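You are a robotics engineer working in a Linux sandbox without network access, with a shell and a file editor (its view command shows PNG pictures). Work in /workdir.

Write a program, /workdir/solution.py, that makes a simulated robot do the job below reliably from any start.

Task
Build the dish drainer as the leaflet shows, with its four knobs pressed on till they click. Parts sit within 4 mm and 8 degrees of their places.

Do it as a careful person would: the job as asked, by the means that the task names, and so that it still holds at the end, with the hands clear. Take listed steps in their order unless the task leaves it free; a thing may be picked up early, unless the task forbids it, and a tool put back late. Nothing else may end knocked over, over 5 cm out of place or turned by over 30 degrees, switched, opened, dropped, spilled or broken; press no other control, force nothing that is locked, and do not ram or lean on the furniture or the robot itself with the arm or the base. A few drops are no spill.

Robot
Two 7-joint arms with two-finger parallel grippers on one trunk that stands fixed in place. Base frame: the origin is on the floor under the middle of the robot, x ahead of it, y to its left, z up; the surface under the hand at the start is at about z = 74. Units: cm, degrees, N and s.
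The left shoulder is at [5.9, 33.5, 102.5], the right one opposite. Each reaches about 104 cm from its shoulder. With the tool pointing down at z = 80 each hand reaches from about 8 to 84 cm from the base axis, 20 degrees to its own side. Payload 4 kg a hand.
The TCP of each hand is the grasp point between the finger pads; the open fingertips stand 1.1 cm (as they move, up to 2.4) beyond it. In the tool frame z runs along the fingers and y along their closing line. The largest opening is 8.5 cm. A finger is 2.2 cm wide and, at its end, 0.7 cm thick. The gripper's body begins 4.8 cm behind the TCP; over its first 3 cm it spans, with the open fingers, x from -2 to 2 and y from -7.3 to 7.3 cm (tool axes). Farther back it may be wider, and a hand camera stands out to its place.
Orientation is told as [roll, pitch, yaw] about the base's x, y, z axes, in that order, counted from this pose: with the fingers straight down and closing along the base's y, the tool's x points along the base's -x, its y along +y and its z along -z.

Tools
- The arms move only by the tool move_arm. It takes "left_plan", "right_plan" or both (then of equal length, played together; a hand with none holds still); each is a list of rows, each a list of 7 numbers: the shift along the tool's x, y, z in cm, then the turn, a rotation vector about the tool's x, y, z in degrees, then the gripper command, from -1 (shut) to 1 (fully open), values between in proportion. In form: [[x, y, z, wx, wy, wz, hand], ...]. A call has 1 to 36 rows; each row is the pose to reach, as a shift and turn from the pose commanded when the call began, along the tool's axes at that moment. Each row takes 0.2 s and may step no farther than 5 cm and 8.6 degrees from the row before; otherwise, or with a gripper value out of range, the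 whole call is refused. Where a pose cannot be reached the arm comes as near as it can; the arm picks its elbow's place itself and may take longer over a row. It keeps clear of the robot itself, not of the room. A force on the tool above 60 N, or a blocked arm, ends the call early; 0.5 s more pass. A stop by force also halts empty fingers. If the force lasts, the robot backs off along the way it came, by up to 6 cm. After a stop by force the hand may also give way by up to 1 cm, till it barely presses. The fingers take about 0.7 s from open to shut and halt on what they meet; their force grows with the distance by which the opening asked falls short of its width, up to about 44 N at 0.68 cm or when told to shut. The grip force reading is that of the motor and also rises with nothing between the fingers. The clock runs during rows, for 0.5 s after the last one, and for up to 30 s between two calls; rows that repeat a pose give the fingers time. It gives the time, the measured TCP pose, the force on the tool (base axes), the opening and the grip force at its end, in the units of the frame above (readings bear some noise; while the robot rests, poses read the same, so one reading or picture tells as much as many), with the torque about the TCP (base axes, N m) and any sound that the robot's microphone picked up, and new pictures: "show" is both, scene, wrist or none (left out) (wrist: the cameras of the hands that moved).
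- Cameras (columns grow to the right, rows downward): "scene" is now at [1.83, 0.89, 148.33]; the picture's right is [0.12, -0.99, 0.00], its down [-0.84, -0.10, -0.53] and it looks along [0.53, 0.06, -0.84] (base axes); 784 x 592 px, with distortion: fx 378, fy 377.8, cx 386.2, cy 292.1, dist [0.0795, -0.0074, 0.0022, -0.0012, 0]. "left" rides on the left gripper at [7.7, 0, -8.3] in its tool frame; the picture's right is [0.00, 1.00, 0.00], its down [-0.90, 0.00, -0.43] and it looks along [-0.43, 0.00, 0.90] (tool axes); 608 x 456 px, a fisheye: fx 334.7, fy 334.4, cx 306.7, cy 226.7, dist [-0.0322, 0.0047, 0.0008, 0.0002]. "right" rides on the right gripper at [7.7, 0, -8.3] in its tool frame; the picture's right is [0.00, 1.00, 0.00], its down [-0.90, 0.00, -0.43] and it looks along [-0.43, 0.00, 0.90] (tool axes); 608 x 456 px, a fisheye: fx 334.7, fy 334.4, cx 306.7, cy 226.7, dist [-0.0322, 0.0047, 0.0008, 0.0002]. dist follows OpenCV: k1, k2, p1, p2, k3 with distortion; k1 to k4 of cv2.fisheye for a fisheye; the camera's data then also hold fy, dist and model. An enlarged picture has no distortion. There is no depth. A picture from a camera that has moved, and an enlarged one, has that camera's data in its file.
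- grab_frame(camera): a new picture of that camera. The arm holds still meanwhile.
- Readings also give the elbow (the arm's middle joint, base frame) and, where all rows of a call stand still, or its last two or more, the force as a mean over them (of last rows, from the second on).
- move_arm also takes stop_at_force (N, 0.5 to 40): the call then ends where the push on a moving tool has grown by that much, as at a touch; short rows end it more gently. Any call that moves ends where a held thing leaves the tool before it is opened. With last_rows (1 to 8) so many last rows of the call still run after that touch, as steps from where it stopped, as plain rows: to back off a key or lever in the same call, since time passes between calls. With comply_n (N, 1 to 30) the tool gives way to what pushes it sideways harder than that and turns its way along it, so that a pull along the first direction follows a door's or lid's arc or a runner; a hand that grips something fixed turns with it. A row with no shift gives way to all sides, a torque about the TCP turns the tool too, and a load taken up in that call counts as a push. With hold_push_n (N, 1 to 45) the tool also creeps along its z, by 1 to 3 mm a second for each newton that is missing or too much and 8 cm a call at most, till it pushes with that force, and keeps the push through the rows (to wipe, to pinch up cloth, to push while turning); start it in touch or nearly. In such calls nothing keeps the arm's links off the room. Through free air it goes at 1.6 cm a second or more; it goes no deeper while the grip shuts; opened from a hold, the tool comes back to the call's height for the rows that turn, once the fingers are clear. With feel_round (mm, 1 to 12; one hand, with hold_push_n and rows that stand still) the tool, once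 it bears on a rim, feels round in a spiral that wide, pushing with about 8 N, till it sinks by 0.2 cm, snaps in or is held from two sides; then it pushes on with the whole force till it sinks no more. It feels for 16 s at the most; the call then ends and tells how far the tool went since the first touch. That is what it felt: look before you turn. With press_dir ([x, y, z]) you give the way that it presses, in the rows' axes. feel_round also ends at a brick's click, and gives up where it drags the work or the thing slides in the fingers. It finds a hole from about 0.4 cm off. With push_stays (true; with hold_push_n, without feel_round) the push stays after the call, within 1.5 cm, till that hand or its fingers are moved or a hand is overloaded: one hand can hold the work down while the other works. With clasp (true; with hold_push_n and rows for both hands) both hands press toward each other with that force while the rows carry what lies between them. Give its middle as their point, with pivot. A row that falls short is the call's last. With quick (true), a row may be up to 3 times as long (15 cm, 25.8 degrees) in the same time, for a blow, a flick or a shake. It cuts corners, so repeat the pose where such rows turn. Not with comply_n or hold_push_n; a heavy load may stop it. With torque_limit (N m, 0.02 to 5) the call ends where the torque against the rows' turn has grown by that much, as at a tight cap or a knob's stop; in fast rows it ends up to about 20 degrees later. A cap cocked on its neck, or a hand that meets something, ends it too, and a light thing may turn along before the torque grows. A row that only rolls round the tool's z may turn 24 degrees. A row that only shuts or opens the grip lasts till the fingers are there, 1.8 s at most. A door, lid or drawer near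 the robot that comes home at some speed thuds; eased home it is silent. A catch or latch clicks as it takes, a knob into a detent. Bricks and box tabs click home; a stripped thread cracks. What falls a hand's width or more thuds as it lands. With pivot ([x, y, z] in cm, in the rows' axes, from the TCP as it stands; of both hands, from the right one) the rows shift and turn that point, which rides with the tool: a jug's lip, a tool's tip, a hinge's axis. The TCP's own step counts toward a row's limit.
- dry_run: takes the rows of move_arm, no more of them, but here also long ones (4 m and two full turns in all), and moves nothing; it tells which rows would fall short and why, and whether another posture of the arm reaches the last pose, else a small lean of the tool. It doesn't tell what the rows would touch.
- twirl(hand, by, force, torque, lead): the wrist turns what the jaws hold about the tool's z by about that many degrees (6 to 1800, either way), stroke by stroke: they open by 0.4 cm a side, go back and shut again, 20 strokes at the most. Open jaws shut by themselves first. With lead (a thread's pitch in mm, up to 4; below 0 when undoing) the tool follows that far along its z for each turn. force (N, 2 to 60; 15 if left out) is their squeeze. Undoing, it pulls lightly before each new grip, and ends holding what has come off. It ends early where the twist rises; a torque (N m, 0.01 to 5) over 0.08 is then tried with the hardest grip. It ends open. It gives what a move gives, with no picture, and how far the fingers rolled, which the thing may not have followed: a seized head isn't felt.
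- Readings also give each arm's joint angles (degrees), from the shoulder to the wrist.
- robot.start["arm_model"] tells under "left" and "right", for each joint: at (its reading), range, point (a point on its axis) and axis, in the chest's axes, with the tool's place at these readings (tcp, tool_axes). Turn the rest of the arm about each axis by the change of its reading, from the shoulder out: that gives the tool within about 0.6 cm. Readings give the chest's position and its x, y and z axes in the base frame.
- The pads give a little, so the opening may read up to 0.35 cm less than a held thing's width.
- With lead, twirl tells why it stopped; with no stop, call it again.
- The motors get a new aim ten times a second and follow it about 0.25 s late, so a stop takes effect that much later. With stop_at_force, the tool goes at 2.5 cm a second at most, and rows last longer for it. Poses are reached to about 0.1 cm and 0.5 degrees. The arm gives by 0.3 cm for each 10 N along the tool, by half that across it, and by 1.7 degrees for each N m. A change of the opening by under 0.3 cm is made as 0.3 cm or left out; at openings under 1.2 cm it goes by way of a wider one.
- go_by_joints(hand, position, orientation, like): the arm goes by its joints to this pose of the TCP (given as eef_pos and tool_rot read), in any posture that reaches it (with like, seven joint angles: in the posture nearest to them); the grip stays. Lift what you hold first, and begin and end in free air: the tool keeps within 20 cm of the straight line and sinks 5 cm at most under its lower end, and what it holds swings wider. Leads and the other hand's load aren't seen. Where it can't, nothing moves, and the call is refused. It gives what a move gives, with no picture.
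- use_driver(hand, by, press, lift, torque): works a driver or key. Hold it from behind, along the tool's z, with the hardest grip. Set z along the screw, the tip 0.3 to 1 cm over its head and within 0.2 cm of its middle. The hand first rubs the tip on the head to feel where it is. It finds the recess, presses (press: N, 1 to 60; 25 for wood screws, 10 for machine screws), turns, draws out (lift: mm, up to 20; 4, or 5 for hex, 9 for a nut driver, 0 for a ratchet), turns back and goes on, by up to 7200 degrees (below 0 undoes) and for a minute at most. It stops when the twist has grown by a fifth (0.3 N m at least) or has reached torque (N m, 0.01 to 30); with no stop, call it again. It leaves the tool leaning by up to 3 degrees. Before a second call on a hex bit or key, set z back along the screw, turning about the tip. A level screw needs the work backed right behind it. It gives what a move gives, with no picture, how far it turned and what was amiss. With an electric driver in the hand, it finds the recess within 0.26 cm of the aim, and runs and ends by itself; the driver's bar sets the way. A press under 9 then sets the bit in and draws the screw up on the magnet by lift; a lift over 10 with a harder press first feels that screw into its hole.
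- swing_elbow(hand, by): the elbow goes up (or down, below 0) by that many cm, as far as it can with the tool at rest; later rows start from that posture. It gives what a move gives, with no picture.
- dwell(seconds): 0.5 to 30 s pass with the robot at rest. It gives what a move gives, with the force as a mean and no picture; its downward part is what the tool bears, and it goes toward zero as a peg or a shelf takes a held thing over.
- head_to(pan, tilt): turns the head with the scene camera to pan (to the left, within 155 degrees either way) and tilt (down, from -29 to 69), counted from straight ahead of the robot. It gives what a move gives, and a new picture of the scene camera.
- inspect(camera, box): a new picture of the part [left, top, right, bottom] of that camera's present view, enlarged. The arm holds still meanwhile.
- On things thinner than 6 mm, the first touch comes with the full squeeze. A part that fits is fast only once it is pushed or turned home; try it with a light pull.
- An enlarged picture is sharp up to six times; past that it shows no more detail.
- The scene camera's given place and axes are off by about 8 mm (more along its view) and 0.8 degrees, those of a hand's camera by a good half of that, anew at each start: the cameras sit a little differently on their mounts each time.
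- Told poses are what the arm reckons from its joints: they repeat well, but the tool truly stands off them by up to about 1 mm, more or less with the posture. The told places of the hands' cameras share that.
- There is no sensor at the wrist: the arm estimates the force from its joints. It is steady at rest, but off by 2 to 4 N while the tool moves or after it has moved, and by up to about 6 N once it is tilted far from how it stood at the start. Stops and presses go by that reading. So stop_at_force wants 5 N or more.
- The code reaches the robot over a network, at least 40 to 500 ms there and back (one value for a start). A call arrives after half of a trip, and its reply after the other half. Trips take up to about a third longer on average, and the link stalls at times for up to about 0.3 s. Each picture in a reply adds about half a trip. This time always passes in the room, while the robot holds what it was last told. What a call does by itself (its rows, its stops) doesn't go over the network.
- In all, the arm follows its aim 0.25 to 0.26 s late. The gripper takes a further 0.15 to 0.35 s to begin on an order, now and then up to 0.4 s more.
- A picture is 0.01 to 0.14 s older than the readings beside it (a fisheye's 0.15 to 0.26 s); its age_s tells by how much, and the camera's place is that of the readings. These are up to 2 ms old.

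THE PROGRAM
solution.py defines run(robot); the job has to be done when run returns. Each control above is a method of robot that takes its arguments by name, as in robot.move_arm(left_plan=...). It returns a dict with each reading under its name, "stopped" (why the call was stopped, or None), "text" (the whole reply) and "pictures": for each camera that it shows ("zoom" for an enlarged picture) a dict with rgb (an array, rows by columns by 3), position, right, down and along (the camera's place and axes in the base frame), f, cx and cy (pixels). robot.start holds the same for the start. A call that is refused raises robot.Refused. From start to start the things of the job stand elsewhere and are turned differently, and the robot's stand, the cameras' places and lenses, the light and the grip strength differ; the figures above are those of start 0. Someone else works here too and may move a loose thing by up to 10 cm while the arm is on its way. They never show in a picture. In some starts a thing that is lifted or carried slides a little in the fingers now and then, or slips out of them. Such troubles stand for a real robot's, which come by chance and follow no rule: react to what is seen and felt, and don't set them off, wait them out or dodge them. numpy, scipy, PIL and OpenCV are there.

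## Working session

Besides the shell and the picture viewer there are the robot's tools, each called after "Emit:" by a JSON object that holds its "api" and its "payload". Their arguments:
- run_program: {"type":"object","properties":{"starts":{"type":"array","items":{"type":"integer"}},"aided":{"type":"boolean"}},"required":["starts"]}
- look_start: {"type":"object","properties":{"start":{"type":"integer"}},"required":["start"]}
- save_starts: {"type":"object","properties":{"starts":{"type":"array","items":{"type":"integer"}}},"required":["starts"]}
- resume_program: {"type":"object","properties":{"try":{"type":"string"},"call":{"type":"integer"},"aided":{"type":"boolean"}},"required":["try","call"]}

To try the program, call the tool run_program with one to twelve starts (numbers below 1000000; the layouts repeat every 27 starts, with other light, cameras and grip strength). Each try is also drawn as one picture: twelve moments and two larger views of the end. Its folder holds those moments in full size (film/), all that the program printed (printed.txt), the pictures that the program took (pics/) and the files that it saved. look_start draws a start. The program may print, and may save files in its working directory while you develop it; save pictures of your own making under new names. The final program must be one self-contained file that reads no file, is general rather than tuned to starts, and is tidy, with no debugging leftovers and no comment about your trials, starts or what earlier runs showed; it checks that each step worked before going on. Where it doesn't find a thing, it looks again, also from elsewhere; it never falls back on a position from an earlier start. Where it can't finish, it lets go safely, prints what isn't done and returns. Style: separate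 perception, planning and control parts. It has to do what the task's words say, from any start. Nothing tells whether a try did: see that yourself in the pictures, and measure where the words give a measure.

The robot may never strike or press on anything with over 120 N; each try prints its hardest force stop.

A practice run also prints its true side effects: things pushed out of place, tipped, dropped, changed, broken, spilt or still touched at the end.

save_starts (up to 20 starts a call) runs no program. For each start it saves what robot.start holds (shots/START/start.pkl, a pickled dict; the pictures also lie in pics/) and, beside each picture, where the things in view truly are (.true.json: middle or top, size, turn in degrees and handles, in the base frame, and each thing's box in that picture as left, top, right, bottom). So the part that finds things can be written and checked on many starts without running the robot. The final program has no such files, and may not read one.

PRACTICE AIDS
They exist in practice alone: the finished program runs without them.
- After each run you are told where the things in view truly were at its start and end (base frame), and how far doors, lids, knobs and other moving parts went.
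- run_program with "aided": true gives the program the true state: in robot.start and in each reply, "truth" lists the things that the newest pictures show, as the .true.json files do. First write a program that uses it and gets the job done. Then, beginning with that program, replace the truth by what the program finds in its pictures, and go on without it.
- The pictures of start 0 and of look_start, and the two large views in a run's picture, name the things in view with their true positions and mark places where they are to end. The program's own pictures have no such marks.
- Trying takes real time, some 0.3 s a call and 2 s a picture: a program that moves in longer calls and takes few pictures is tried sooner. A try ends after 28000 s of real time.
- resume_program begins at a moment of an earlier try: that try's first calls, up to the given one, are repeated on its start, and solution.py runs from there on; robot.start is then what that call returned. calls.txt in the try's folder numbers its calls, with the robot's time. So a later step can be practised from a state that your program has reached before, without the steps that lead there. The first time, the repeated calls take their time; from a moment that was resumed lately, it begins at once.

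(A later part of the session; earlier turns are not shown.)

```bash
cd /workdir; cat src/00_head.py src/10_geometry.py src/20_models.py src/25_scene.py
```

```text
"""Builds the dish drainer of the leaflet: hoops, cups, posts, rails, knobs.

The file has five parts:
  geometry    frames and simple solids
  models      what the things look like, where they belong, how they can be held
  perception  finding and measuring things in pictures
  planning    choosing arms, grips, stops on the way and paths
  control     moving the arms, and the job itself

Lengths are in cm, angles in degrees, poses are 4 x 4 matrices in the base frame.
"""
import collections
import contextlib
import copy
import dataclasses
import functools
import itertools
from dataclasses import dataclass

import cv2
import numpy as np
from scipy import fft, optimize
from scipy.spatial.transform import Rotation
# ======================================================================================
# Geometry
# ======================================================================================

X, Y, Z = np.eye(3)


def unit(vectors):
    vectors = np.asarray(vectors, float)
    return vectors / np.maximum(np.linalg.norm(vectors, axis=-1, keepdims=True), 1e-12)


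def dot(a, b):
    return (a * b).sum(-1)


def angle(a, b):
    return np.degrees(np.arccos(np.clip(dot(unit(a), unit(b)), -1, 1)))


def frame(position=(0, 0, 0), axes=None):
    pose = np.eye(4)
    pose[:3, 3] = position
    if axes is not None:
        pose[:3, :3] = axes
    return pose


def shift(x, y, z):
    return frame((x, y, z))


def rotation(vector):
    return Rotation.from_rotvec(vector, degrees=True).as_matrix()


def rotation_vector(axes):
    return Rotation.from_matrix(axes).as_rotvec(degrees=True)


def turn(axis, degrees):
    return frame(axes=rotation(np.asarray(axis, float) * degrees))


def swing(start, end):
    """The rotation vector of the least turn that takes one direction to another."""
    axis = np.cross(start, end)
    if np.linalg.norm(axis) < 1e-9:
        axis = np.cross(start, X if abs(start[0]) < 0.9 else Y)
    return unit(axis) * angle(start, end)


def inverse(pose):
    return frame(-pose[:3, 3] @ pose[:3, :3], pose[:3, :3].T)


def moved(pose, points):
    return np.asarray(points, float) @ pose[:3, :3].T + pose[:3, 3]


def raised(pose, by):
    return shift(0, 0, by) @ pose


def difference(a, b):
    """The distance and the angle between two poses."""
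    return (np.linalg.norm(a[:3, 3] - b[:3, 3]),
            np.linalg.norm(rotation_vector(a[:3, :3].T @ b[:3, :3])))


def spaced(low, high, spacing):
    """The middles of equal pieces, about so long, of an interval."""
    count = max(1, int(round((high - low) / spacing)))
    return low + (np.arange(count) + 0.5) * (high - low) / count


def ring(radius, spacing):
    """Horizontal unit vectors toward points so far apart on a circle."""
    turns = spaced(0, 2 * np.pi, min(spacing / radius, 0.4))
    return np.stack([np.cos(turns), np.sin(turns), 0 * turns], -1)


class Solids:
    """A set of boxes and cylinders, to test distances and lines of sight against."""

    def __init__(self, poses=(), halves=(), rounds=()):
        self.poses = np.array(poses, float).reshape(-1, 4, 4)
        self.halves = np.array(halves, float).reshape(-1, 3)
        self.rounds = np.array(rounds, bool)

    @classmethod
    def box(cls, pose, size):
        return cls([pose], [np.array(size) / 2], [False])

    @classmethod
    def rod(cls, start, end, radius):
        along = np.subtract(end, start)
        pose = frame(np.add(start, end) / 2, rotation(swing(Z, along)))
        return cls([pose], [(radius, radius, np.linalg.norm(along) / 2)], [True])

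    def __add__(self, other):
        return Solids(np.concatenate([self.poses, other.poses]),
                      np.concatenate([self.halves, other.halves]),
                      np.concatenate([self.rounds, other.rounds]))

    def at(self, pose):
        return Solids(pose @ self.poses, self.halves, self.rounds)

    def _only(self, chosen):
        return Solids(self.poses[chosen], self.halves[chosen], self.rounds[chosen])

    def _local(self, points):
        return (points[None] - self.poses[:, None, :3, 3]) @ self.poses[:, :3, :3]

    def _distances(self, points):
        local = np.abs(self._local(points))
        local[self.rounds, :, 0] = np.hypot(local[self.rounds, :, 0], local[self.rounds, :, 1])
        local[self.rounds, :, 1] = 0
        outside = local - self.halves[:, None]
        return np.linalg.norm(np.maximum(outside, 0), axis=-1) + np.minimum(outside.max(-1), 0)

    def distance(self, points, limit=5.0):
        """Each point's distance from the nearest solid, up to a limit; negative inside."""
        middle = points.mean(0)
        spread = np.linalg.norm(points - middle, axis=1).max()
        near = self._only(self._distances(middle[None])[:, 0] < spread + limit)
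        return near._distances(points).min(0, initial=limit)

    def hide(self, eye, points, slack=0.03):
        """Whether each point is hidden from the eye."""
        middle = points.mean(0)
        spread = np.linalg.norm(points - middle, axis=1).max()
        sight = np.linspace(middle, eye, 40)
        near = self._only(self._distances(sight).min(1) < spread + np.linalg.norm(eye - middle) / 70)
        start = near._local(points)
        way = near._local(eye[None]) - start + 1e-9
        halves = near.halves[:, None] - slack
        first, second = (-halves - start) / way, (halves - start) / way
        enter = np.maximum(np.minimum(first, second).max(-1), 0)
        leave = np.minimum(np.maximum(first, second).min(-1), 1)
        a, b = dot(way[..., :2], way[..., :2]), dot(way[..., :2], start[..., :2])
        root = np.sqrt(np.maximum(b * b - a * (dot(start[..., :2], start[..., :2]) - halves[..., 0] ** 2), 0))
        enter = np.where(near.rounds[:, None], np.maximum(enter, (-b - root) / a), enter)
        leave = np.where(near.rounds[:, None], np.minimum(leave, (-b + root) / a), leave)
        return (enter < leave).any(0)

    def skin(self, spacing):
        """Points about so far apart on the surfaces."""
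        found = []
        for pose, half, is_round in zip(self.poses, self.halves, self.rounds):
            steps = [np.linspace(-h, h, int(np.ceil(2 * h / spacing)) + 1) for h in half]
            if is_round:
                points = [r * half[0] + z * Z for r in ring(half[0], 1.2 * spacing)[::1 + (half[0] < spacing)]
                          for z in steps[2]] + [half[2] * Z, -half[2] * Z]
            else:
                points = np.array(list(itertools.product(*steps)))
                points = points[np.isclose(np.abs(points), half).any(1)]
            found.append(moved(pose, points))
        return np.concatenate(found)
# ======================================================================================
# Models
# ======================================================================================

# What tells a thing from its surroundings at an edge: (shade, sign of the step into the thing).
LIGHT, DARK, GREEN, RED, WARM, ANY, NONE = (0, 1), (0, -1), (1, 1), (1, -1), (2, 1), (3, 1), (3, 0)


@dataclass
class Outline:
    """Points on edges, with the edge's direction, the way out of the thing, and their cues."""
    points: np.ndarray
    along: np.ndarray
    outward: np.ndarray
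    cues: np.ndarray

    def only(self, chosen):
        return Outline(self.points[chosen], self.along[chosen], self.outward[chosen], self.cues[chosen])


class Shape:
    """A kind of thing, as solids and as the edges that a camera sees of it."""

    def __init__(self, name, spacing=0.25):
        self.name, self.spacing = name, spacing
        self.solids = Solids()
        self._creases = np.zeros((0, 13))  # point, two face normals, cue as contour, cue as fold
        self._sides = np.zeros((0, 9))     # point on an axis, the axis, radius, cue
        self.ends = []

    def _crease(self, points, face, other_face, contour, fold):
        columns = [np.broadcast_to(c, (len(points), np.shape(c)[-1]))
                   for c in (points, face, other_face, contour, fold)]
        self._creases = np.vstack([self._creases, np.hstack(columns)])

    def line(self, start, end, face, other_face, contour, fold=None):
        start, end = np.array(start, float), np.array(end, float)
        steps = spaced(0, np.linalg.norm(end - start), self.spacing)[:, None]
        self._crease(start + steps * unit(end - start), face, other_face, contour, fold or contour)
        return self

    def rim(self, centre, radius, contour, fold=None, face=Z, hole=False, spacing=None):
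        outward = ring(radius, spacing or self.spacing)
        self._crease(centre + radius * outward, face, -outward if hole else outward, contour, fold or contour)
        return self

    def rod(self, start, end, radius, cue):
        start, end = np.array(start, float), np.array(end, float)
        self.solids += Solids.rod(start, end, radius)
        axis = unit(end - start)
        sides = [[*(start + step * axis), *axis, radius, *cue]
                 for step in spaced(0, np.linalg.norm(end - start), self.spacing)]
        self._sides = np.vstack([self._sides, sides])
        return self

    def chamfer(self, top, radius):
        """The flat face at the chamfered top of a rod."""
        self.solids += Solids.rod((0, 0, top - 0.2), (0, 0, top), radius)
        return self

    def hollow(self, open_end, closed_end, inner, outer):
        """A dark mouth at one of two heights; one radius lies inside it, the other on its lip."""
        rings = np.multiply.outer((inner / 2, inner, outer), ring(1, 0.2))
        face = np.sign(open_end - closed_end) * Z
        self.ends = [(rings + open_end * Z, face, True), (rings + closed_end * Z, -face, False)]
        return self

    def socket(self, x, y, foot, top, inner, outer, cue):
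        self.solids += Solids.rod((x, y, foot), (x, y, top), outer)
        return (self.rim((x, y, top), inner, LIGHT, hole=True, spacing=0.3)
                .rim((x, y, top), outer, cue, spacing=0.3))

    def block(self, centre, size, contour, fold=NONE):
        self.solids += Solids.box(frame(centre), size)
        reach = np.diag(size) / 2
        for axis, a, b in itertools.product(range(3), (-1, 1), (-1, 1)):
            first, second = a * reach[axis - 1], b * reach[axis - 2]
            middle = centre + first + second
            self.line(middle - reach[axis], middle + reach[axis], unit(first), unit(second), contour, fold)
        return self

    def skin(self):
        return self.solids.skin(0.8)

    def middle(self):
        return (self.skin.min(0) + self.skin.max(0)) / 2

    def radius(self):
        return np.linalg.norm(self.skin - self.middle, axis=1).max()

    def thickness(self):
        return np.ptp(self.skin, axis=0).min()

    def gap(self, pose, other):
        """How far the thing at one pose stands out of the same thing at another."""
        return self.solids.distance(moved(inverse(other) @ pose, self.skin), 99.0).max()

    def outline(self, pose, eye):
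        """The edges that face the eye when the thing is at this pose."""
        eye = moved(inverse(pose), eye)
        points, face, other, contour, fold = np.split(self._creases, [3, 6, 9, 11], axis=1)
        sight = unit(eye - points)
        front, other_front = dot(sight, face)[:, None] > 0.08, dot(sight, other)[:, None] > 0.08
        cues = np.where(front & other_front, fold, contour) * np.where(front | other_front, 1, (1, 0))
        pieces = [(points, np.cross(face, other), np.where(front, other, face), cues)]
        points, axis, radius, cues = np.split(self._sides, [3, 6, 7], axis=1)
        across = eye - points - dot(eye - points, axis)[:, None] * axis
        lean = np.minimum(radius / np.linalg.norm(across, axis=1, keepdims=True), 1)
        for side in (-1, 1):
            normal = lean * unit(across) + side * np.sqrt(1 - lean ** 2) * np.cross(axis, unit(across))
            pieces.append((points + radius * normal, axis, normal, cues * np.where(lean < 0.7, 1, (1, 0))))
        points, along, outward, cues = (np.vstack(column) for column in zip(*pieces))
        axes = pose[:3, :3].T
        return Outline(moved(pose, points), along @ axes, outward @ axes, cues.astype(int)).only(cues[:, 1] != 0)


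# The board: x runs along it toward the rings, the origin lies on the table under its middle.
PLATE_TOP = 1.6
HOOP_SPAN = 4.8
HOOP_ROW = [1.0 - 3.2 * i for i in range(5)]
RINGS = [(8.3, 3.6), (8.3, -3.6)]
CORNERS = [(x, y) for y in (9.2, -9.2) for x in (-13.8, 13.8)]
TRAY_TOP = 1.2
HOOP_COLLARS = [(-6.0, 4.5 * i) for i in range(-2, 3)]
POST_COLLARS = [(7.0 * (i - 1.5), 9.0) for i in range(4)]
RAIL_RESTS = [(0, -3.5), (0, -9.3)]
BATTEN_TOP = 2.0
POST_SHOULDER, POST_LENGTH, RAIL_THICKNESS, RAIL_HOLE = 7.8, 10.0, 1.0, 13.8
HOOP_BAR, CUP_HEIGHT, KNOB_HEIGHT = 7.55, 8.5, 1.8
LEAFLET_LEAN = 28


def board_shape():
    shape = Shape("board", 0.8).block((0, 0, PLATE_TOP - 0.6), (31, 22, 1.2), NONE)
    for x, y in CORNERS:
        shape.socket(x, y, PLATE_TOP, 3.68, 0.82, 1.26, LIGHT)
    for x, y in itertools.product(HOOP_ROW, (-HOOP_SPAN, HOOP_SPAN)):
        shape.socket(x, y, PLATE_TOP, 2.86, 0.53, 0.935, LIGHT)
    for x, y in RINGS:
        shape.socket(x, y, PLATE_TOP, 2.46, 2.855, 3.235, LIGHT)
    return shape


def hoop_tray_shape():
    shape = Shape("hoop tray", 0.6).block((0, 0, TRAY_TOP / 2), (27.9, 24.9, TRAY_TOP), WARM)
    for (x, y), side in itertools.product(HOOP_COLLARS, (-HOOP_SPAN, HOOP_SPAN)):
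        shape.socket(x + side, y, TRAY_TOP, 2.4, 0.67, 1.0, NONE)
    return shape


def post_tray_shape():
    shape = Shape("post tray", 0.6).block((0, 0, TRAY_TOP / 2), (31.9, 24.9, TRAY_TOP), WARM)
    for x, y in POST_COLLARS:
        shape.socket(x, y, TRAY_TOP, 2.7, 1.0, 1.35, NONE)
    for x in (-9, 9):
        shape.block((x, -6.25, (TRAY_TOP + BATTEN_TOP) / 2), (1.0, 9.9, BATTEN_TOP - TRAY_TOP), NONE)
    return shape


def leaflet_shape():
    """An A3 sheet with its ruled lines; the origin is the middle of its lower edge."""
    shape, sheet = Shape("leaflet", 0.6), turn(Y, LEAFLET_LEAN)
    shape.solids += Solids.box(sheet @ shift(0.3, 0, 14.85), (0.5, 42, 29.7))
    lines = [((0, y, 0.7), (0, y, 26.7)) for y in range(-20, 21, 10)]
    lines += [((0, -20, z), (0, 20, z)) for z in (0.7, 13.7, 26.7)]
    lines += [((0, y, 0), (0, y, 29.7)) for y in (-21, 21)] + [((0, -21, z), (0, 21, z)) for z in (0, 29.7)]
    for start, end in moved(sheet, lines):
        shape.line(start, end, -sheet[:3, 0], np.cross(sheet[:3, 0], unit(end - start)), ANY)
    return shape


def hoop_shape():
    shape, bend = Shape("hoop"), 2.2
    corner = [(HOOP_SPAN - bend * (1 - np.cos(a)), 0, HOOP_BAR - bend * (1 - np.sin(a)))
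              for a in np.linspace(0, np.pi / 2, 5)]
    half = [(HOOP_SPAN, 0, 0)] + corner
    line = half + [(-x, y, z) for x, y, z in reversed(half)]
    for start, end in zip(line, line[1:]):
        shape.rod(start, end, 0.5, ANY)
    return shape


def cup_shape():
    return (Shape("cup", 0.3).rod((0, 0, 0), (0, 0, CUP_HEIGHT), 2.8, GREEN)
            .rim((0, 0, 0.1), 2.78, GREEN, NONE, face=-Z).rim((0, 0, CUP_HEIGHT), 2.78, GREEN, NONE)
            .rim((0, 0, CUP_HEIGHT), 2.5, LIGHT, hole=True).hollow(CUP_HEIGHT, 0, 2.0, 2.62))


def post_shape():
    return (Shape("post", 0.2).rod((0, 0, 0), (0, 0, POST_SHOULDER), 0.8, ANY)
            .rod((0, 0, POST_SHOULDER), (0, 0, POST_LENGTH - 0.2), 0.5, ANY)
            .rim((0, 0, 0), 0.8, ANY, face=-Z).rim((0, 0, POST_SHOULDER), 0.8, ANY)
            .rim((0, 0, POST_LENGTH - 0.2), 0.5, ANY)
            .chamfer(POST_LENGTH, 0.31).rim((0, 0, POST_LENGTH), 0.31, NONE, ANY))


def rail_shape():
    shape = Shape("rail", 0.4).block((0, 0, RAIL_THICKNESS / 2), (30.6, 2.4, RAIL_THICKNESS), RED)
    for x, (z, face) in itertools.product((-RAIL_HOLE, RAIL_HOLE), ((0, -Z), (RAIL_THICKNESS, Z))):
        shape.rim((x, 0, z), 0.57, ANY, face=face, hole=True, spacing=0.15)
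    return shape


def knob_shape():
    return (Shape("knob", 0.15).rod((0, 0, 0), (0, 0, KNOB_HEIGHT - 0.15), 1.1, GREEN)
            .rim((0, 0, 0), 1.08, GREEN, NONE, face=-Z).rim((0, 0, KNOB_HEIGHT - 0.15), 1.1, GREEN, NONE)
            .rim((0, 0, 0), 0.55, LIGHT, face=-Z, hole=True, spacing=0.1).chamfer(KNOB_HEIGHT, 0.95)
            .hollow(0, KNOB_HEIGHT, 0.38, 0.75))


TABLE = Shape("table", 100).block((0, 0, -2), (300, 300, 4), NONE)
BOARD, HOOP_TRAY, POST_TRAY, LEAFLET = board_shape(), hoop_tray_shape(), post_tray_shape(), leaflet_shape()
HOOP, CUP, POST, RAIL, KNOB = hoop_shape(), cup_shape(), post_shape(), rail_shape(), knob_shape()


def fingertip_reach(opening):
    """How far the fingertips stand beyond the TCP."""
    return 2.4 - 5.7 * (1 - np.cos(np.arcsin(opening / 11.4 - 0.103)))


def hand_solids(opening):
    """The pads, the fingers' links and the rest of the hand, in the tool frame."""
    tip, inner = fingertip_reach(opening), opening / 2
    pads, links = Solids(), Solids.box(shift(0, 0, -6.5), (4.0, 8.0, 3.4))
    for side in (-1, 1):
        pads += Solids.box(shift(0, side * (inner + 0.4), tip - 1.875), (2.2, 0.8, 3.75))
        back = [(inner + 0.4, tip - 0.7), (inner + 0.95, tip - 2.3), (inner + 1.1, tip - 3.8),
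                (inner + 2.5, tip - 4.9), (5.5 + 0.15 * opening, -6.2), (5.0 + 0.15 * opening, -9.0)]
        for start, end in zip(back, back[1:]):
            along = np.array([0, side * (end[0] - start[0]), end[1] - start[1]])
            middle = (0, side * start[0], start[1]) + along / 2
            links += Solids.box(frame(middle, rotation(swing(-Z, along))),
                                (2.2 if start[1] > tip - 1 else 2.7, 1.0, np.linalg.norm(along)))
        links += Solids.box(shift(0, side * (inner + 1.3), tip - 5.6), (3.9, 2.6, 3.4))
    body = (Solids.rod((0, 0, -7.8), (0, 0, -14), 4.3) + Solids.rod((0, 0, -14), (0, 0, -34), 4.8)
            + Solids.box(shift(4.5, 0, -17.5), (8.5, 9.6, 4.0)) + Solids.box(shift(5, 0, -12.5), (4, 3, 4)))
    camera = Solids.box(shift(8.3, 0, -9.9) @ turn(Y, -25.5), (4.2, 4.4, 3.0))
    return pads, links, body, camera
@dataclass(eq=False)
class Body:
    """A thing in the room."""
    shape: Shape
    pose: np.ndarray

    @property
    def solids(self):
        return self.shape.solids.at(self.pose)

    @property
    def skin(self):
        return moved(self.pose, self.shape.skin)

    @property
    def middle(self):
        return moved(self.pose, self.shape.middle)


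@dataclass(eq=False)
class Place:
    """Where a part can stand on a holder, how deep it sinks in there, and the posts' places under it."""
    shape: Shape
    holder: Body
    offset: np.ndarray
    depth: float = 0.0
    pins: tuple = ()

    @property
    def pose(self):
        return self.holder.pose @ self.offset

    def holds(self, pose):
        """Whether a part at this pose is in this place; a knob need not be pressed home."""
        rise = (moved(pose, self.shape.middle) - moved(self.pose, self.shape.middle))[2]
        return (self.shape.gap(pose, self.pose) < 0.85 and (rise < 0.35 or self.shape is KNOB)
                and (pose[2, 2] > 0 or self.shape is RAIL))


@dataclass(eq=False)
class Part(Body):
    place: Place = None     # the socket, collar or pin that holds it
    examined: bool = False  # seen from near by, so that its pose can be trusted
    clicked: bool = False


ROUND, GREEN_SHAPES = (CUP, POST, KNOB), (CUP, KNOB)


def seats_on(board):
    """The places of the finished drainer, in the leaflet's order."""
    posts = [Place(POST, board, shift(x, y, PLATE_TOP), 2.2) for x, y in CORNERS]
    shoulder = PLATE_TOP + POST_SHOULDER
    return ([Place(HOOP, board, shift(x, 0, PLATE_TOP) @ turn(Z, 90), 1.4) for x in HOOP_ROW]
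            + [Place(CUP, board, shift(x, y, PLATE_TOP), 1.0) for x, y in RINGS]
            + posts
            + [Place(RAIL, board, shift(0, CORNERS[i][1], shoulder), 2.2, tuple(posts[i:i + 2])) for i in (0, 2)]
            + [Place(KNOB, board, raised(post.offset, POST_SHOULDER + RAIL_THICKNESS), 1.2, (post,))
               for post in posts])


def rests_on(tray):
    """The places in which a tray holds parts ready."""
    if tray.shape is HOOP_TRAY:
        return [Place(HOOP, tray, shift(x, y, TRAY_TOP), 1.2) for x, y in HOOP_COLLARS]
    return ([Place(POST, tray, shift(x, y, TRAY_TOP), 1.5) for x, y in POST_COLLARS]
            + [Place(RAIL, tray, shift(x, y, BATTEN_TOP)) for x, y in RAIL_RESTS])


class Scene:
    """What the robot knows of the room."""

    def __init__(self, table_height):
        self.table = Body(TABLE, shift(0, 0, table_height))
        self.board, self.leaflet, self.trays = None, None, []
        self.seats, self.rests, self.parts = [], [], []
        self.bare_spots = []  # points of the table, each with the radius of bare table round it

    @property
    def level(self):
        return self.table.pose[2, 3]

    @property
    def decks(self):
        return [body for body in (self.table, self.board, *self.trays) if body]

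    def solids(self, *without):
        bodies = [*self.decks, self.leaflet, *self.parts]
        return sum((body.solids for body in bodies if body and body not in without), Solids())

    def obstacles(self, *without):
        """The solids, and the wall that the leaflet may be leaning on."""
        solids = self.solids(*without)
        if self.leaflet:
            solids += Solids.box(shift(19, 0, 50) @ frame(self.leaflet.pose[:3, 3]), (10, 300, 100))
        return solids

    def deck_under(self, point):
        """The highest flat surface under a point: its body, and its height."""
        tops = []
        for body in self.decks:
            plate, half = body.solids.poses[0], body.solids.halves[0]
            if (np.abs(moved(inverse(plate), (*point[:2], plate[2, 3]))) <= half).all():
                tops.append((body, plate[2, 3] + half[2]))
        return max(tops, key=lambda top: top[1], default=(self.table, self.level))

    def floor(self, point):
        return self.deck_under(point)[1]

    def free_places(self, shape, *without):
        return [place for place in self.rests + self.seats if place.shape is shape
                and self.occupant(place) in (None, *without) and all(map(self.occupant, place.pins))]

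    def settle(self, part, pose):
        """Notes a part's measured pose, and the place that it is in, if any."""
        part.place = next((place for place in self.free_places(part.shape, part) if place.holds(pose)), None)
        snug = part.place in self.seats and part.shape is not POST
        part.pose, part.examined = part.place.pose if snug else pose, True

    def is_fast(self, part):
        """Whether a part is pressed on, or built in under another."""
        if part.place not in self.seats:
            return False
        pins = {part.place} if part.shape is POST else set(part.place.pins)
        return part.clicked or any(other.place and pins & set(other.place.pins) and other.middle[2] > part.middle[2]
                                   for other in self.parts)

    def move_board(self, pose):
        motion = pose @ inverse(self.board.pose)
        for body in [self.board] + [part for part in self.parts if part.place in self.seats]:
            body.pose = motion @ body.pose

    def occupant(self, place):
        return next((part for part in self.parts if part.place is place), None)

    def of_shape(self, shape):
        return [part for part in self.parts if part.shape is shape]

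    def missing(self, shape):
        return sum(seat.shape is shape for seat in self.seats) - len(self.of_shape(shape))

    def unfinished(self):
        parts = [self.occupant(seat) for seat in self.seats]
        return [seat for seat, part in zip(self.seats, parts) if not part or (part.shape is KNOB and not part.clicked)]
```

```bash
cd /workdir; cat src/30_vision.py src/40_finding.py
```

```text
# ======================================================================================
# Perception: fitting models to pictures
# ======================================================================================

EDGE_STEP = 0.07  # a step of the log intensity that counts as a clear edge


def sample(image, pixels, interpolation=cv2.INTER_LINEAR):
    pixels = pixels.astype(np.float32)
    return cv2.remap(image, pixels[..., 0], pixels[..., 1], interpolation, borderMode=cv2.BORDER_REPLICATE)


def edge_fields(shades, blur):
    """Edge directions as complex numbers below 1: one field for each shade, and one for any edge."""
    smooth = cv2.GaussianBlur(shades, (0, 0), blur)
    scale = np.hypot(blur, 1.0) * np.sqrt(2 * np.pi) / 8
    steps = cv2.Sobel(smooth, -1, 1, 0, scale=scale) + 1j * cv2.Sobel(smooth, -1, 0, 1, scale=scale)
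    power = np.abs(steps) ** 2
    unsigned = (steps ** 2).sum(-1) / (power.sum(-1) + EDGE_STEP ** 2)
    return np.dstack([steps / np.sqrt(power + EDGE_STEP ** 2), unsigned]).astype(np.complex64)


def edge_weights(normals, cues):
    """What the edge fields are multiplied with to score edges of these outward normals."""
    normals = normals[..., 0] - 1j * normals[..., 1]
    return np.where(cues[:, 0] == ANY[0], normals ** 2, -cues[:, 1] * normals)


class View:
    """An undistorted picture, the pose of its camera, and the solids of the robot in front of it."""

    def __init__(self, picture, pose, robot_solids=Solids(), white=0.0):
        self.pose, self.robot_solids = pose, robot_solids
        self.doubt = 0.1  # how far the camera may be from this pose
        self.focal = picture["f"]
        self.centre = np.array([picture["cx"], picture["cy"]], float)
        self.size = np.array(picture["rgb"].shape[1::-1])
        red, green, blue = np.log(picture["rgb"].astype(np.float32) + 12).transpose(2, 0, 1)
        self.shades = np.dstack([(red + green + blue) / 3, green - red, (red - blue) / 2]) - np.float32(white)
        self.smooth = cv2.GaussianBlur(self.shades, (0, 0), 0.9)

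    @property
    def eye(self):
        return self.pose[:3, 3]

    def local(self, points):
        return (points - self.eye) @ self.pose[:3, :3]

    def project(self, points):
        local = self.local(points)
        return local[..., :2] / np.maximum(local[..., 2:], 0.1) * self.focal + self.centre

    def rays(self, pixels):
        flat = (np.asarray(pixels, float) - self.centre) / self.focal
        return np.concatenate([flat, np.ones_like(flat[..., :1])], -1) @ self.pose[:3, :3].T

    def on_level(self, rays, height):
        return self.eye + rays * ((height - self.eye[2]) / np.minimum(rays[..., 2], -1e-3))[..., None]

    def scale(self, points):
        """Pixels per cm at these points."""
        return self.focal / np.maximum(self.local(points)[..., 2], 0.1)

    def contains(self, points, border=4):
        pixels = self.project(points)
        return ((pixels > border) & (pixels < self.size - 1 - border)).all(-1)

    def visible(self, shape, pose, others):
        """The part of a thing's outline that this picture shows."""
        outline = shape.outline(pose, self.eye)
        outline = outline.only(self.contains(outline.points))
        if len(outline.points):
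            outline = outline.only(~(others + shape.solids.at(pose)).hide(self.eye, outline.points))
        if len(outline.points):
            outline = outline.only(~self.robot_solids.hide(self.eye, outline.points, slack=-0.02))
        return outline

    def normals(self, outline):
        """The outward normals of an outline in the picture."""
        pixels = self.project(outline.points)
        along = unit(self.project(outline.points + 0.01 * outline.along) - pixels)
        normals = along[:, ::-1] * (1, -1)
        outward = self.project(outline.points + 0.01 * outline.outward) - pixels
        return normals * np.where(dot(normals, outward) < 0, -1, 1)[:, None]

    def edges_near(self, outline, reach):
        """For each point of an outline, the nearby edge: its pixel, normal and clearness (0 to 1)."""
        pixels, normals = self.project(outline.points), self.normals(outline)
        window = np.maximum(reach * self.scale(outline.points), 1.5)[:, None]
        offsets = np.arange(-np.ceil(window.max()) - 2, np.ceil(window.max()) + 2.1, 0.5)
        across = pixels[:, None] + offsets[:, None] * normals[:, None]
        along = (normals[:, ::-1] * (1, -1))[:, None]
        profile = np.mean([sample(self.smooth, across + k * along) for k in (-2, 0, 2)], 0)
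        steps = 1.7 * (profile[:, :-4] - profile[:, 4:])
        steps = np.dstack([steps, np.linalg.norm(steps, axis=-1)])
        rows, offsets = np.arange(len(pixels)), offsets[3:-3]
        steps = steps[rows, :, outline.cues[:, 0]] * outline.cues[:, 1:]
        before, here, after = steps[:, :-2], steps[:, 1:-1], steps[:, 2:]
        clearness = np.where((here >= before) & (here > after) & (here > 0) & (np.abs(offsets) <= window),
                             here ** 2 / (here ** 2 + EDGE_STEP ** 2), 0)
        best = np.argmax(clearness * np.abs(here) ** 0.5 * np.exp(-(offsets / window) ** 2), 1)
        before, here, after = before[rows, best], here[rows, best], after[rows, best]
        offset = offsets[best] + 0.25 * np.clip((before - after) / np.minimum(before - 2 * here + after, -1e-9), -1, 1)
        return pixels + offset[:, None] * normals, normals, clearness[rows, best]


class Unknown:
    """A small rigid motion about a frame, with the standard deviations expected of it."""

    def __init__(self, about, shifts, turns):
        self.about = about
        self.spread = np.concatenate([np.broadcast_to(shifts, 3), np.broadcast_to(turns, 3)]).astype(float)
        self.value = np.zeros(6)  # in standard deviations

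    @property
    def motion(self):
        step = self.value * self.spread
        return self.about @ frame(step[:3], rotation(step[3:])) @ inverse(self.about)

    def slopes(self, points, directions):
        """How far points move along these directions for one standard deviation of each freedom."""
        now = self.motion @ self.about
        turning = np.cross(points - now[:3, 3], directions)
        return np.hstack([directions @ self.about[:3, :3], np.radians(turning @ now[:3, :3])]) * self.spread


class Guess(Unknown):
    """A thing whose pose is roughly known."""

    def __init__(self, shape, pose, shifts, turns, about=None):
        super().__init__(frame(pose[:3, 3]) if about is None else about, shifts, turns)
        self.shape, self.start = shape, pose

    @property
    def pose(self):
        return self.motion @ self.start


def others_than(guess, guesses, solids):
    return sum((g.shape.solids.at(g.pose) for g in guesses if g is not guess), solids)


def fit(guesses, views, solids, reaches=(0.2, 0.1, 0.05), camera_errors=None):
    """Moves the guesses till their outlines lie on the pictures' edges.

    camera_errors lists for each view the unknown motions of its camera, which are found too.
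    """
    camera_errors = camera_errors or [[] for _ in views]
    unknowns = list(dict.fromkeys([*guesses, *itertools.chain(*camera_errors)]))
    column = {unknown: slice(6 * i, 6 * i + 6) for i, unknown in enumerate(unknowns)}
    told = [view.pose for view in views]

    def place_cameras():
        for view, pose, errors in zip(views, told, camera_errors):
            view.pose = np.linalg.multi_dot([pose, np.eye(4), *(error.motion for error in errors)])

    place_cameras()
    for reach in reaches:
        matches = []
        for (view, errors), guess in itertools.product(zip(views, camera_errors), guesses):
            outline = view.visible(guess.shape, guess.pose, others_than(guess, guesses, solids))
            if len(outline.points):
                own = moved(inverse(guess.pose), outline.points)
                matches.append((view, errors, guess, own, *view.edges_near(outline, reach)))
        for _ in range(4):
            values = np.concatenate([unknown.value for unknown in unknowns])
            information, pull = np.eye(len(values)), -values
            for view, errors, guess, own, pixels, normals, clearness in matches:
                points = moved(guess.pose, own)
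                local = view.local(points)
                planes = np.c_[normals, -dot(normals, pixels - view.centre) / view.focal]
                misses = dot(planes, local)
                slopes = np.zeros((len(own), len(values)))
                slopes[:, column[guess]] = guess.slopes(points, planes @ view.pose[:3, :3].T)
                for error in errors:
                    slopes[:, column[error]] = -error.slopes(local, planes)
                noise = np.hypot(0.02, 0.5 / view.scale(points))
                weights = clearness / (2 * noise) ** 2 / (1 + (misses / np.maximum(noise, reach / 3)) ** 2)
                information += slopes.T @ (slopes * weights[:, None])
                pull -= slopes.T @ (weights * misses)
            step = np.linalg.solve(information, pull)
            for unknown in unknowns:
                unknown.value = unknown.value + step[column[unknown]]
            place_cameras()


def scan(guess, views, solids, blurs=(0.2, 0.1, 0.05), count=1500):
    """Tries many poses within a guess's spread, and moves it to the one that shows best."""
    random = np.random.default_rng(0)
    spread = np.ones(6)
    for blur in blurs:
        steps = random.standard_normal((count, 6)) * spread * random.uniform(0.3, 1.3, (count, 1))
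        steps[0] = 0
        scores, total = np.zeros(count), 0
        for view in views:
            outline = view.visible(guess.shape, guess.pose, solids)
            outline = outline.only(slice(None, None, 1 + len(outline.points) // 200))
            if len(outline.points) == 0:
                continue
            motions = np.stack([guess.slopes(outline.points, np.tile(axis, (len(outline.points), 1)))
                                for axis in (X, Y, Z)], -1)
            shrink = min(1.0, 1.5 / (blur * view.scale(outline.points).mean()))
            small = cv2.resize(view.shades, None, fx=shrink, fy=shrink, interpolation=cv2.INTER_AREA)
            fields = np.pad(edge_fields(small, max(0.7, shrink * blur * view.scale(outline.points).mean())),
                            ((1, 1), (1, 1), (0, 0)))
            pixels = view.project(outline.points + np.tensordot(steps, motions, (1, 1)))
            cells = np.clip(np.round((pixels + 0.5) * shrink + 0.5), 0, np.array(fields.shape[1::-1]) - 1).astype(int)
            found = fields[cells[..., 1], cells[..., 0], outline.cues[:, 0]]
            scores += (found * edge_weights(view.normals(outline), outline.cues)).real.sum(1)
            total += len(outline.points)
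        scores = scores / max(total, 1) - 0.006 * ((guess.value + steps) ** 2).sum(1)
        order = np.argsort(-scores)
        guess.value = guess.value + steps[order[0]]
        spread = np.clip(np.sqrt(((steps[order[:20]] - steps[order[0]]) ** 2).mean(0)), spread / 4, spread)


def edge_scores(shape, pose, views, solids):
    """For each visible point of a thing's outline, how clearly its edge shows there (-1 to 1)."""
    scores = []
    for view in views:
        outline = view.visible(shape, pose, solids)
        if len(outline.points):
            blur = float(np.clip(0.05 * view.scale(outline.points).mean(), 0.8, 2.5))
            pixels = np.round(view.project(outline.points)).astype(int)
            low = np.maximum(pixels.min(0) - 8, 0)
            crop = view.shades[low[1]:pixels[:, 1].max() + 9, low[0]:pixels[:, 0].max() + 9]
            found = edge_fields(crop, blur)[pixels[:, 1] - low[1], pixels[:, 0] - low[0], outline.cues[:, 0]]
            scores.extend((found * edge_weights(view.normals(outline), outline.cues)).real)
    return np.array(scores)


def support(shape, pose, views, solids):
    """How well the pictures bear out a thing at this pose: about 0 if not at all, up to 1."""
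    scores = edge_scores(shape, pose, views, solids)
    return scores.sum() / max(len(scores), 20)


def wrong_ends(shape, pose, views, solids):
    """For each sight of a thing's end, how far it looks open where it should be closed, or the reverse (0 to 1)."""
    found = []
    for view, (rings, face, is_open) in itertools.product(views, shape.ends):
        rings = moved(pose, rings)
        points = rings.reshape(-1, 3)
        distance = np.linalg.norm(view.eye - points.mean(0))
        if (angle(pose[:3, :3] @ face, view.eye - points.mean(0)) < 65 and view.contains(points).all()
                and view.scale(points).mean() > 6 and solids.hide(view.eye, points).mean() < 0.2
                and not view.robot_solids.hide(view.eye, points, 0.2 - distance / 45).any()):
            shades = sample(view.smooth, view.project(rings))[..., 0]
            darkness = np.percentile(np.median(shades[-1]) - shades[:-1], 70)
            found.append(np.clip((0.3 - darkness if is_open else darkness - 0.3) / 0.2, 0, 1))
    return found


@dataclass
class Sighting:
    """A pose that was fitted to pictures."""
    pose: np.ndarray
    support: float
    evidence: float  # against other poses: each edge that shows adds to it, each missing one takes away
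    seen: float      # how much of the outline was in view, as a share of what one free view shows
    end_seen: bool   # whether the pictures tell which end is which

    @classmethod
    def of(cls, shape, pose, views, solids):
        scores, ends = edge_scores(shape, pose, views, solids), wrong_ends(shape, pose, views, solids)
        return cls(pose, scores.sum() / max(len(scores), 20) / (1 + np.mean(ends or 0)),
                   (scores - 0.35).sum() - 40 * sum(ends),
                   len(scores) / len(shape.outline(pose, views[0].eye).points), bool(ends) or not shape.ends)


def measure(guesses, views, solids):
    """Fits things of which the first is the least well known, and gives a sighting of each."""
    views = [copy.copy(view) for view in views]
    scan(guesses[0], views, others_than(guesses[0], guesses, solids))
    fit(guesses, views, solids, camera_errors=[[Unknown(np.eye(4), view.doubt, 0.04)] for view in views])
    return [Sighting.of(guess.shape, guess.pose, views, others_than(guess, guesses, solids)) for guess in guesses]


def refine(shape, pose, views, solids, shifts, turns, axes=None):
    """The sighting near this pose that fits the pictures best."""
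    return measure([Guess(shape, pose, shifts, turns, frame(moved(pose, shape.middle), axes))], views, solids)[0]


class TopView:
    """A picture redrawn as a map of one level."""

    def __init__(self, view, centre, reach, cell):
        self.view, self.centre, self.cell = view, np.array(centre, float), cell
        self.sizes = np.array([fft.next_fast_len(int(2 * r / cell)) for r in np.broadcast_to(reach, 2)])
        x, y = np.meshgrid(*[(np.arange(n) - n // 2) * cell for n in self.sizes])
        self.points = self.centre + np.dstack([x, y, 0 * x])
        self.inside = view.contains(self.points)
        blur = max(0.3, 0.4 * cell * np.median(view.scale(self.points)))
        self.shades = sample(cv2.GaussianBlur(view.shades, (0, 0), blur), view.project(self.points))

    def uncovered(self, solids, margin):
        """The cells that show neither these solids nor the robot."""
        free = self.inside.copy()
        for row, column in itertools.product(*[range(0, n, 40) for n in free.shape]):
            tile = np.s_[row:row + 40, column:column + 40]
            if free[tile].any():
                points = self.points[tile].reshape(-1, 3)
                covered = (solids.hide(self.view.eye, points, -margin)
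                           | self.view.robot_solids.hide(self.view.eye, points, -1.0))
                free[tile] &= ~covered.reshape(free[tile].shape)
        return free


def search(shape, poses, view, reach, count, cell=0.25, known=None):
    """Slides each of these poses of a thing over the table, and gives the best few that differ.

    The edges of the known solids do not count.
    """
    middles = np.array([moved(pose, shape.middle) for pose in poses])
    top = TopView(view, middles.mean(0), np.add(reach, 1.3 * shape.radius + 1), cell)
    fields = edge_fields(top.shades, 0.8) * (top.uncovered(known, 0.15) if known else top.inside)[..., None]
    spectra = fft.fft2(fields.astype(np.complex64), axes=(0, 1))
    allowed = (np.abs(top.points - top.centre)[..., :2] <= reach).all(-1)
    found = []
    for pose in poses:
        outline = shape.outline(pose, view.eye)
        outline = outline.only(~shape.solids.at(pose).hide(view.eye, outline.points))
        flat, ahead, out = (view.on_level(outline.points + 0.01 * step - view.eye, top.centre[2])[:, :2]
                            for step in (0, outline.along, outline.outward))
        normals = unit(ahead - flat)[:, ::-1] * (1, -1)
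        weights = edge_weights(normals * np.where(dot(normals, out - flat) < 0, -1, 1)[:, None], outline.cues)
        cells = np.round((top.centre[:2] - flat) / cell).astype(int) % top.sizes
        spectrum = 0
        for shade in np.unique(outline.cues[:, 0]):
            kernel, chosen = np.zeros(allowed.shape, np.complex64), outline.cues[:, 0] == shade
            np.add.at(kernel, (cells[chosen, 1], cells[chosen, 0]), weights[chosen])
            spectrum = spectrum + fft.fft2(kernel) * spectra[..., shade]
        scores = np.where(allowed, fft.ifft2(spectrum).real - 0.15 * len(weights), -np.inf)
        peak = np.unravel_index(np.argmax(scores), scores.shape)
        found.append((scores[peak], frame(top.points[peak] - top.centre) @ pose))
    best = []
    for _, pose in sorted(found, key=lambda item: -item[0]):
        if len(best) < count and all(shape.gap(pose, other) > 0.2 * shape.radius for other in best):
            best.append(pose)
    return best


def align(views, sightings, guess, error):
    """Moves a guess and a camera's error till the thing lies in each view where it was sighted."""
    points = guess.shape.solids.poses[:, :3, 3]

    def misses(values):
        guess.value, error.value = values[:6], values[6:]
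        found = [values]
        for view, sighting in zip(views, sightings):
            seen = moved(view.pose @ inverse(view.pose @ error.motion) @ guess.pose, points)
            found.append(((view.project(seen) - view.project(moved(sighting, points)))
                          / view.scale(seen)[:, None] / 0.1).ravel())
        return np.concatenate(found)

    misses(optimize.least_squares(misses, np.zeros(12), loss="soft_l1").x)
# ======================================================================================
# Perception: finding the things
# ======================================================================================

def turned_about(pose, yaws):
    return [frame(pose[:3, 3], rotation(yaw * Z) @ pose[:3, :3]) for yaw in yaws]


def find_standing(shape, view, middle, reach, yaws):
    """Sightings of a large thing that stands on the table, the best first."""
    sightings = [refine(shape, pose, [view], Solids(), (0.5, 0.5, 0), (0, 0, 2))
                 for rough in search(shape, turned_about(frame(middle), yaws), view, reach, 3, cell=0.4)
                 for pose in search(shape, turned_about(rough, range(-4, 5)), view, 4, 1)]
    return sorted(sightings, key=lambda sighting: -sighting.support)


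def find_leaflet(view, middle, reach):
    best = find_standing(LEAFLET, view, middle, reach, range(-45, 46, 3))[0]
    return Body(LEAFLET, best.pose) if best.support > 0.25 else None


def find_tray(shape, view, middle, reach):
    """A tray, turned the way in which the parts on it show best; or None."""
    def showing(tray):
        parts = [support(rest.shape, rest.pose, [view], tray.solids) for rest in rests_on(tray)]
        return support(shape, tray.pose, [view], Solids()) + np.mean(parts)

    trays = [Body(shape, pose) for sighting in find_standing(shape, view, middle, reach, range(0, 180, 3))
             for pose in turned_about(sighting.pose, (0, 180)) if sighting.support > 0.4]
    return max(trays, key=showing, default=None)


def sight_board(view, board, solids, reach=5, yaws=range(-4, 5)):
    """Where the board seems to be in a picture whose camera may be off its told pose, or None."""
    sightings = []
    for height in (0, -1.2, 1.2, -2.4, 2.4, -3.6, 3.6):
        rough = search(BOARD, turned_about(raised(board, height), yaws), view, reach, 1)[0]
        sightings.append(refine(BOARD, rough, [view], solids, (0.3, 0.3, 0.6), (0.7, 0.7, 1.5)))
        if sightings[-1].support > 0.8:
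            break
    best = max(sightings, key=lambda sighting: sighting.support)
    return best.pose if best.support > 0.5 else None


def calibrate(views, board, solids, board_shifts, board_turn, camera_shifts):
    """The correction of a camera's mount and the board's pose from pictures of the board, or None."""
    sightings = {view: sight_board(view, board, solids) for view in views}
    good = [view for view in views if sightings[view] is not None]
    if len(good) < 0.6 * len(views):
        return None
    guess, error = Guess(BOARD, board, board_shifts, (0, 0, board_turn)), Unknown(np.eye(4), camera_shifts, 0.8)
    align(good, [sightings[view] for view in good], guess, error)
    fit([guess], views, solids, (0.15, 0.08, 0.05), [[error, Unknown(np.eye(4), 0.03, 0.04)] for _ in views])
    return (error.motion, guess.pose) if support(BOARD, guess.pose, views, solids) > 0.6 else None


def shades_of_board(view, board):
    """What white looks like to a camera."""
    points = moved(board, [(x, y, PLATE_TOP) for x in range(-12, 13) for y in (-7, 0, 7)])
    return np.median(sample(view.smooth, view.project(points[None, view.contains(points)]))[0], axis=0)


def bare_spots(top, scene):
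    """Points of the table, each with the radius of bare table round it."""
    plain = (np.abs(top.shades) < (0.9, 0.07, 0.12)).all(-1) & top.uncovered(scene.solids(*scene.decks), 0.3)
    radii = cv2.distanceTransform(np.pad(plain, 1).astype(np.uint8), cv2.DIST_L2, 5)[1:-1, 1:-1] * top.cell
    sparse = np.s_[::round(3 / top.cell), ::round(3 / top.cell)]
    return [(point, radius) for point, radius in zip(top.points[sparse].reshape(-1, 3), radii[sparse].ravel())
            if radius > 3]


def unexplained(shape, top, scene, earlier=None):
    """The cells of a map that may show a part that is not yet known: green ones, or edges that are new."""
    if shape in GREEN_SHAPES:
        others = [part for part in scene.parts if part.shape not in GREEN_SHAPES]
        return (top.shades[..., 1] > 0.1) & top.uncovered(scene.solids(*scene.decks, *others), 0.25)
    marked = np.abs(edge_fields(top.shades, 0.8)[..., ANY[0]]) > 0.5
    if earlier is not None:
        change = cv2.GaussianBlur(top.shades - earlier.shades, (0, 0), 0.7)
        marked &= np.linalg.norm(change - cv2.GaussianBlur(change, (0, 0), 2.5 / top.cell), axis=-1) > 0.07
    return marked & top.uncovered(scene.solids(*scene.decks), 0.25)


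def likely_spots(shape, top, marked, near, count):
    """Where most cells are marked within a part's size, the nearer to a point the better."""
    size = min(shape.radius, 6.0)
    density = cv2.GaussianBlur(marked.astype(np.float32), (0, 0), 0.5 * size / top.cell)
    density[density < (0.3 if shape is CUP else 0.06)] = 0
    if near is not None:
        density /= 1 + np.linalg.norm(top.points[..., :2] - near[:2], axis=-1) / 10
    spots = []
    while len(spots) < count and density.any():
        spot = top.points[np.unravel_index(np.argmax(density), density.shape)]
        density[np.linalg.norm(top.points - spot, axis=-1) < 1.4 * size] = 0
        spots.append(spot)
    return spots


def tipped(degrees):
    return [rotation(a * Y) @ Z for a in degrees]


# Which way is up, in a part's own frame, when it rests on something flat and when it leans.
RESTING = {HOOP: [Y, Z], CUP: [Z, X, -Z], POST: [Z, X], RAIL: [Z, Y], KNOB: [Z, X]}
LEANING = {
    HOOP: [rotation(a * Y) @ rotation(b * X) @ Y for b in (18, 36, 54, 72, 90)
           for a in np.linspace(0, 360, int(20 * np.sin(np.radians(b))), endpoint=False)],
    CUP: tipped(range(18, 180, 18)),
    POST: tipped(range(15, 181, 15)),
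    RAIL: [rotation(roll * X) @ up for up in tipped((0, 7, 15, 25)) for roll in (-45, 0, 45)],
    KNOB: tipped((30, 60)),
}


def laid_down(shape, up, yaw, point, floor):
    """The pose of a part with its middle over a point and its lowest point on a floor."""
    axes = rotation(yaw * Z) @ rotation(swing(up, Z))
    middle = (*point[:2], floor + (shape.middle @ up - (shape.skin @ up).min()))
    return frame(middle - axes @ shape.middle, axes)


def locate(shape, ups, views, spot, reach, floor, solids, known=None):
    """Sightings of a part near a spot with one of these directions up, the best first."""
    step = np.degrees((0.7 if len(ups) <= 3 else 1.3) / max(shape.radius, 2.5))
    poses = [laid_down(shape, up, yaw, spot, floor) for up in ups
             for yaw in ([0] if shape in ROUND and abs(up[2]) > 0.99 else np.arange(0, 360, step))]
    sight = rotation(swing(Z, views[0].eye - spot))
    fitted = [refine(shape, pose, views, solids, (0.35, 0.35, 1.0), min(step, 10), sight).pose
              for pose in search(shape, poses, views[0], reach, 6, min(0.25, shape.radius / 10), known)]
    return best_first(best_first(Sighting.of(shape, way, views, solids) for way in either_way(shape, pose))[0]
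                      for pose in fitted)


def best_first(sightings):
    return sorted(sightings, key=lambda sighting: -sighting.evidence)


def ways_to_lie(shape, spot, reach, scene):
    """Directions up and floors for a part near a spot, the likeliest first: it may also lie on other parts."""
    floor = scene.floor(spot)
    points = np.vstack([(*spot[:2], floor + 1.2)] + [part.skin for part in scene.parts])
    near = np.linalg.norm((points - spot)[:, :2], axis=1) < min(shape.radius, 8) + reach
    perches = np.arange(floor + 2.0, points[near, 2].max() + 1.1, 2.2)
    return ([(RESTING[shape], floor), (LEANING[shape], floor)] + [(RESTING[shape], perch) for perch in perches]
            + [(LEANING[shape], perch) for perch in perches if shape not in GREEN_SHAPES])


def fallen(shape, pose, solids):
    """The pose lowered till the part meets something."""
    return next((lower for lower in (raised(pose, -drop) for drop in np.arange(0, 60, 0.3))
                 if solids.distance(moved(lower, shape.skin)).min() < 0.1), pose)


def either_way(shape, pose):
    """A pose, and for a round part the one with its ends exchanged."""
    over = frame(shape.middle) @ turn(Y, 180) @ frame(-shape.middle)
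    return [pose, pose @ over] if shape in ROUND else [pose]


def come_to_rest(shape, pose, scene):
    """The pose set flat on the surface under the part if it is nearly so, else None."""
    up, middle = pose[2, :3], moved(pose, shape.middle)
    if shape in ROUND:
        ups = [Z, -Z, unit(up * (1, 1, 0))]
    else:
        ups = [sign * way for way in RESTING[shape] for sign in (1, -1)]
    flat = min(ups, key=lambda way: angle(way, up))
    axes = rotation(swing(pose[:3, :3] @ flat, Z)) @ pose[:3, :3]
    rested = laid_down(shape, flat, 0, middle, scene.floor(middle))
    height = moved(rested, shape.middle)[2]
    if np.radians(angle(flat, up)) * shape.radius > 0.2 or abs(height - middle[2]) > 0.3:
        return None
    return frame((*middle[:2], height) - axes @ shape.middle, axes)
```

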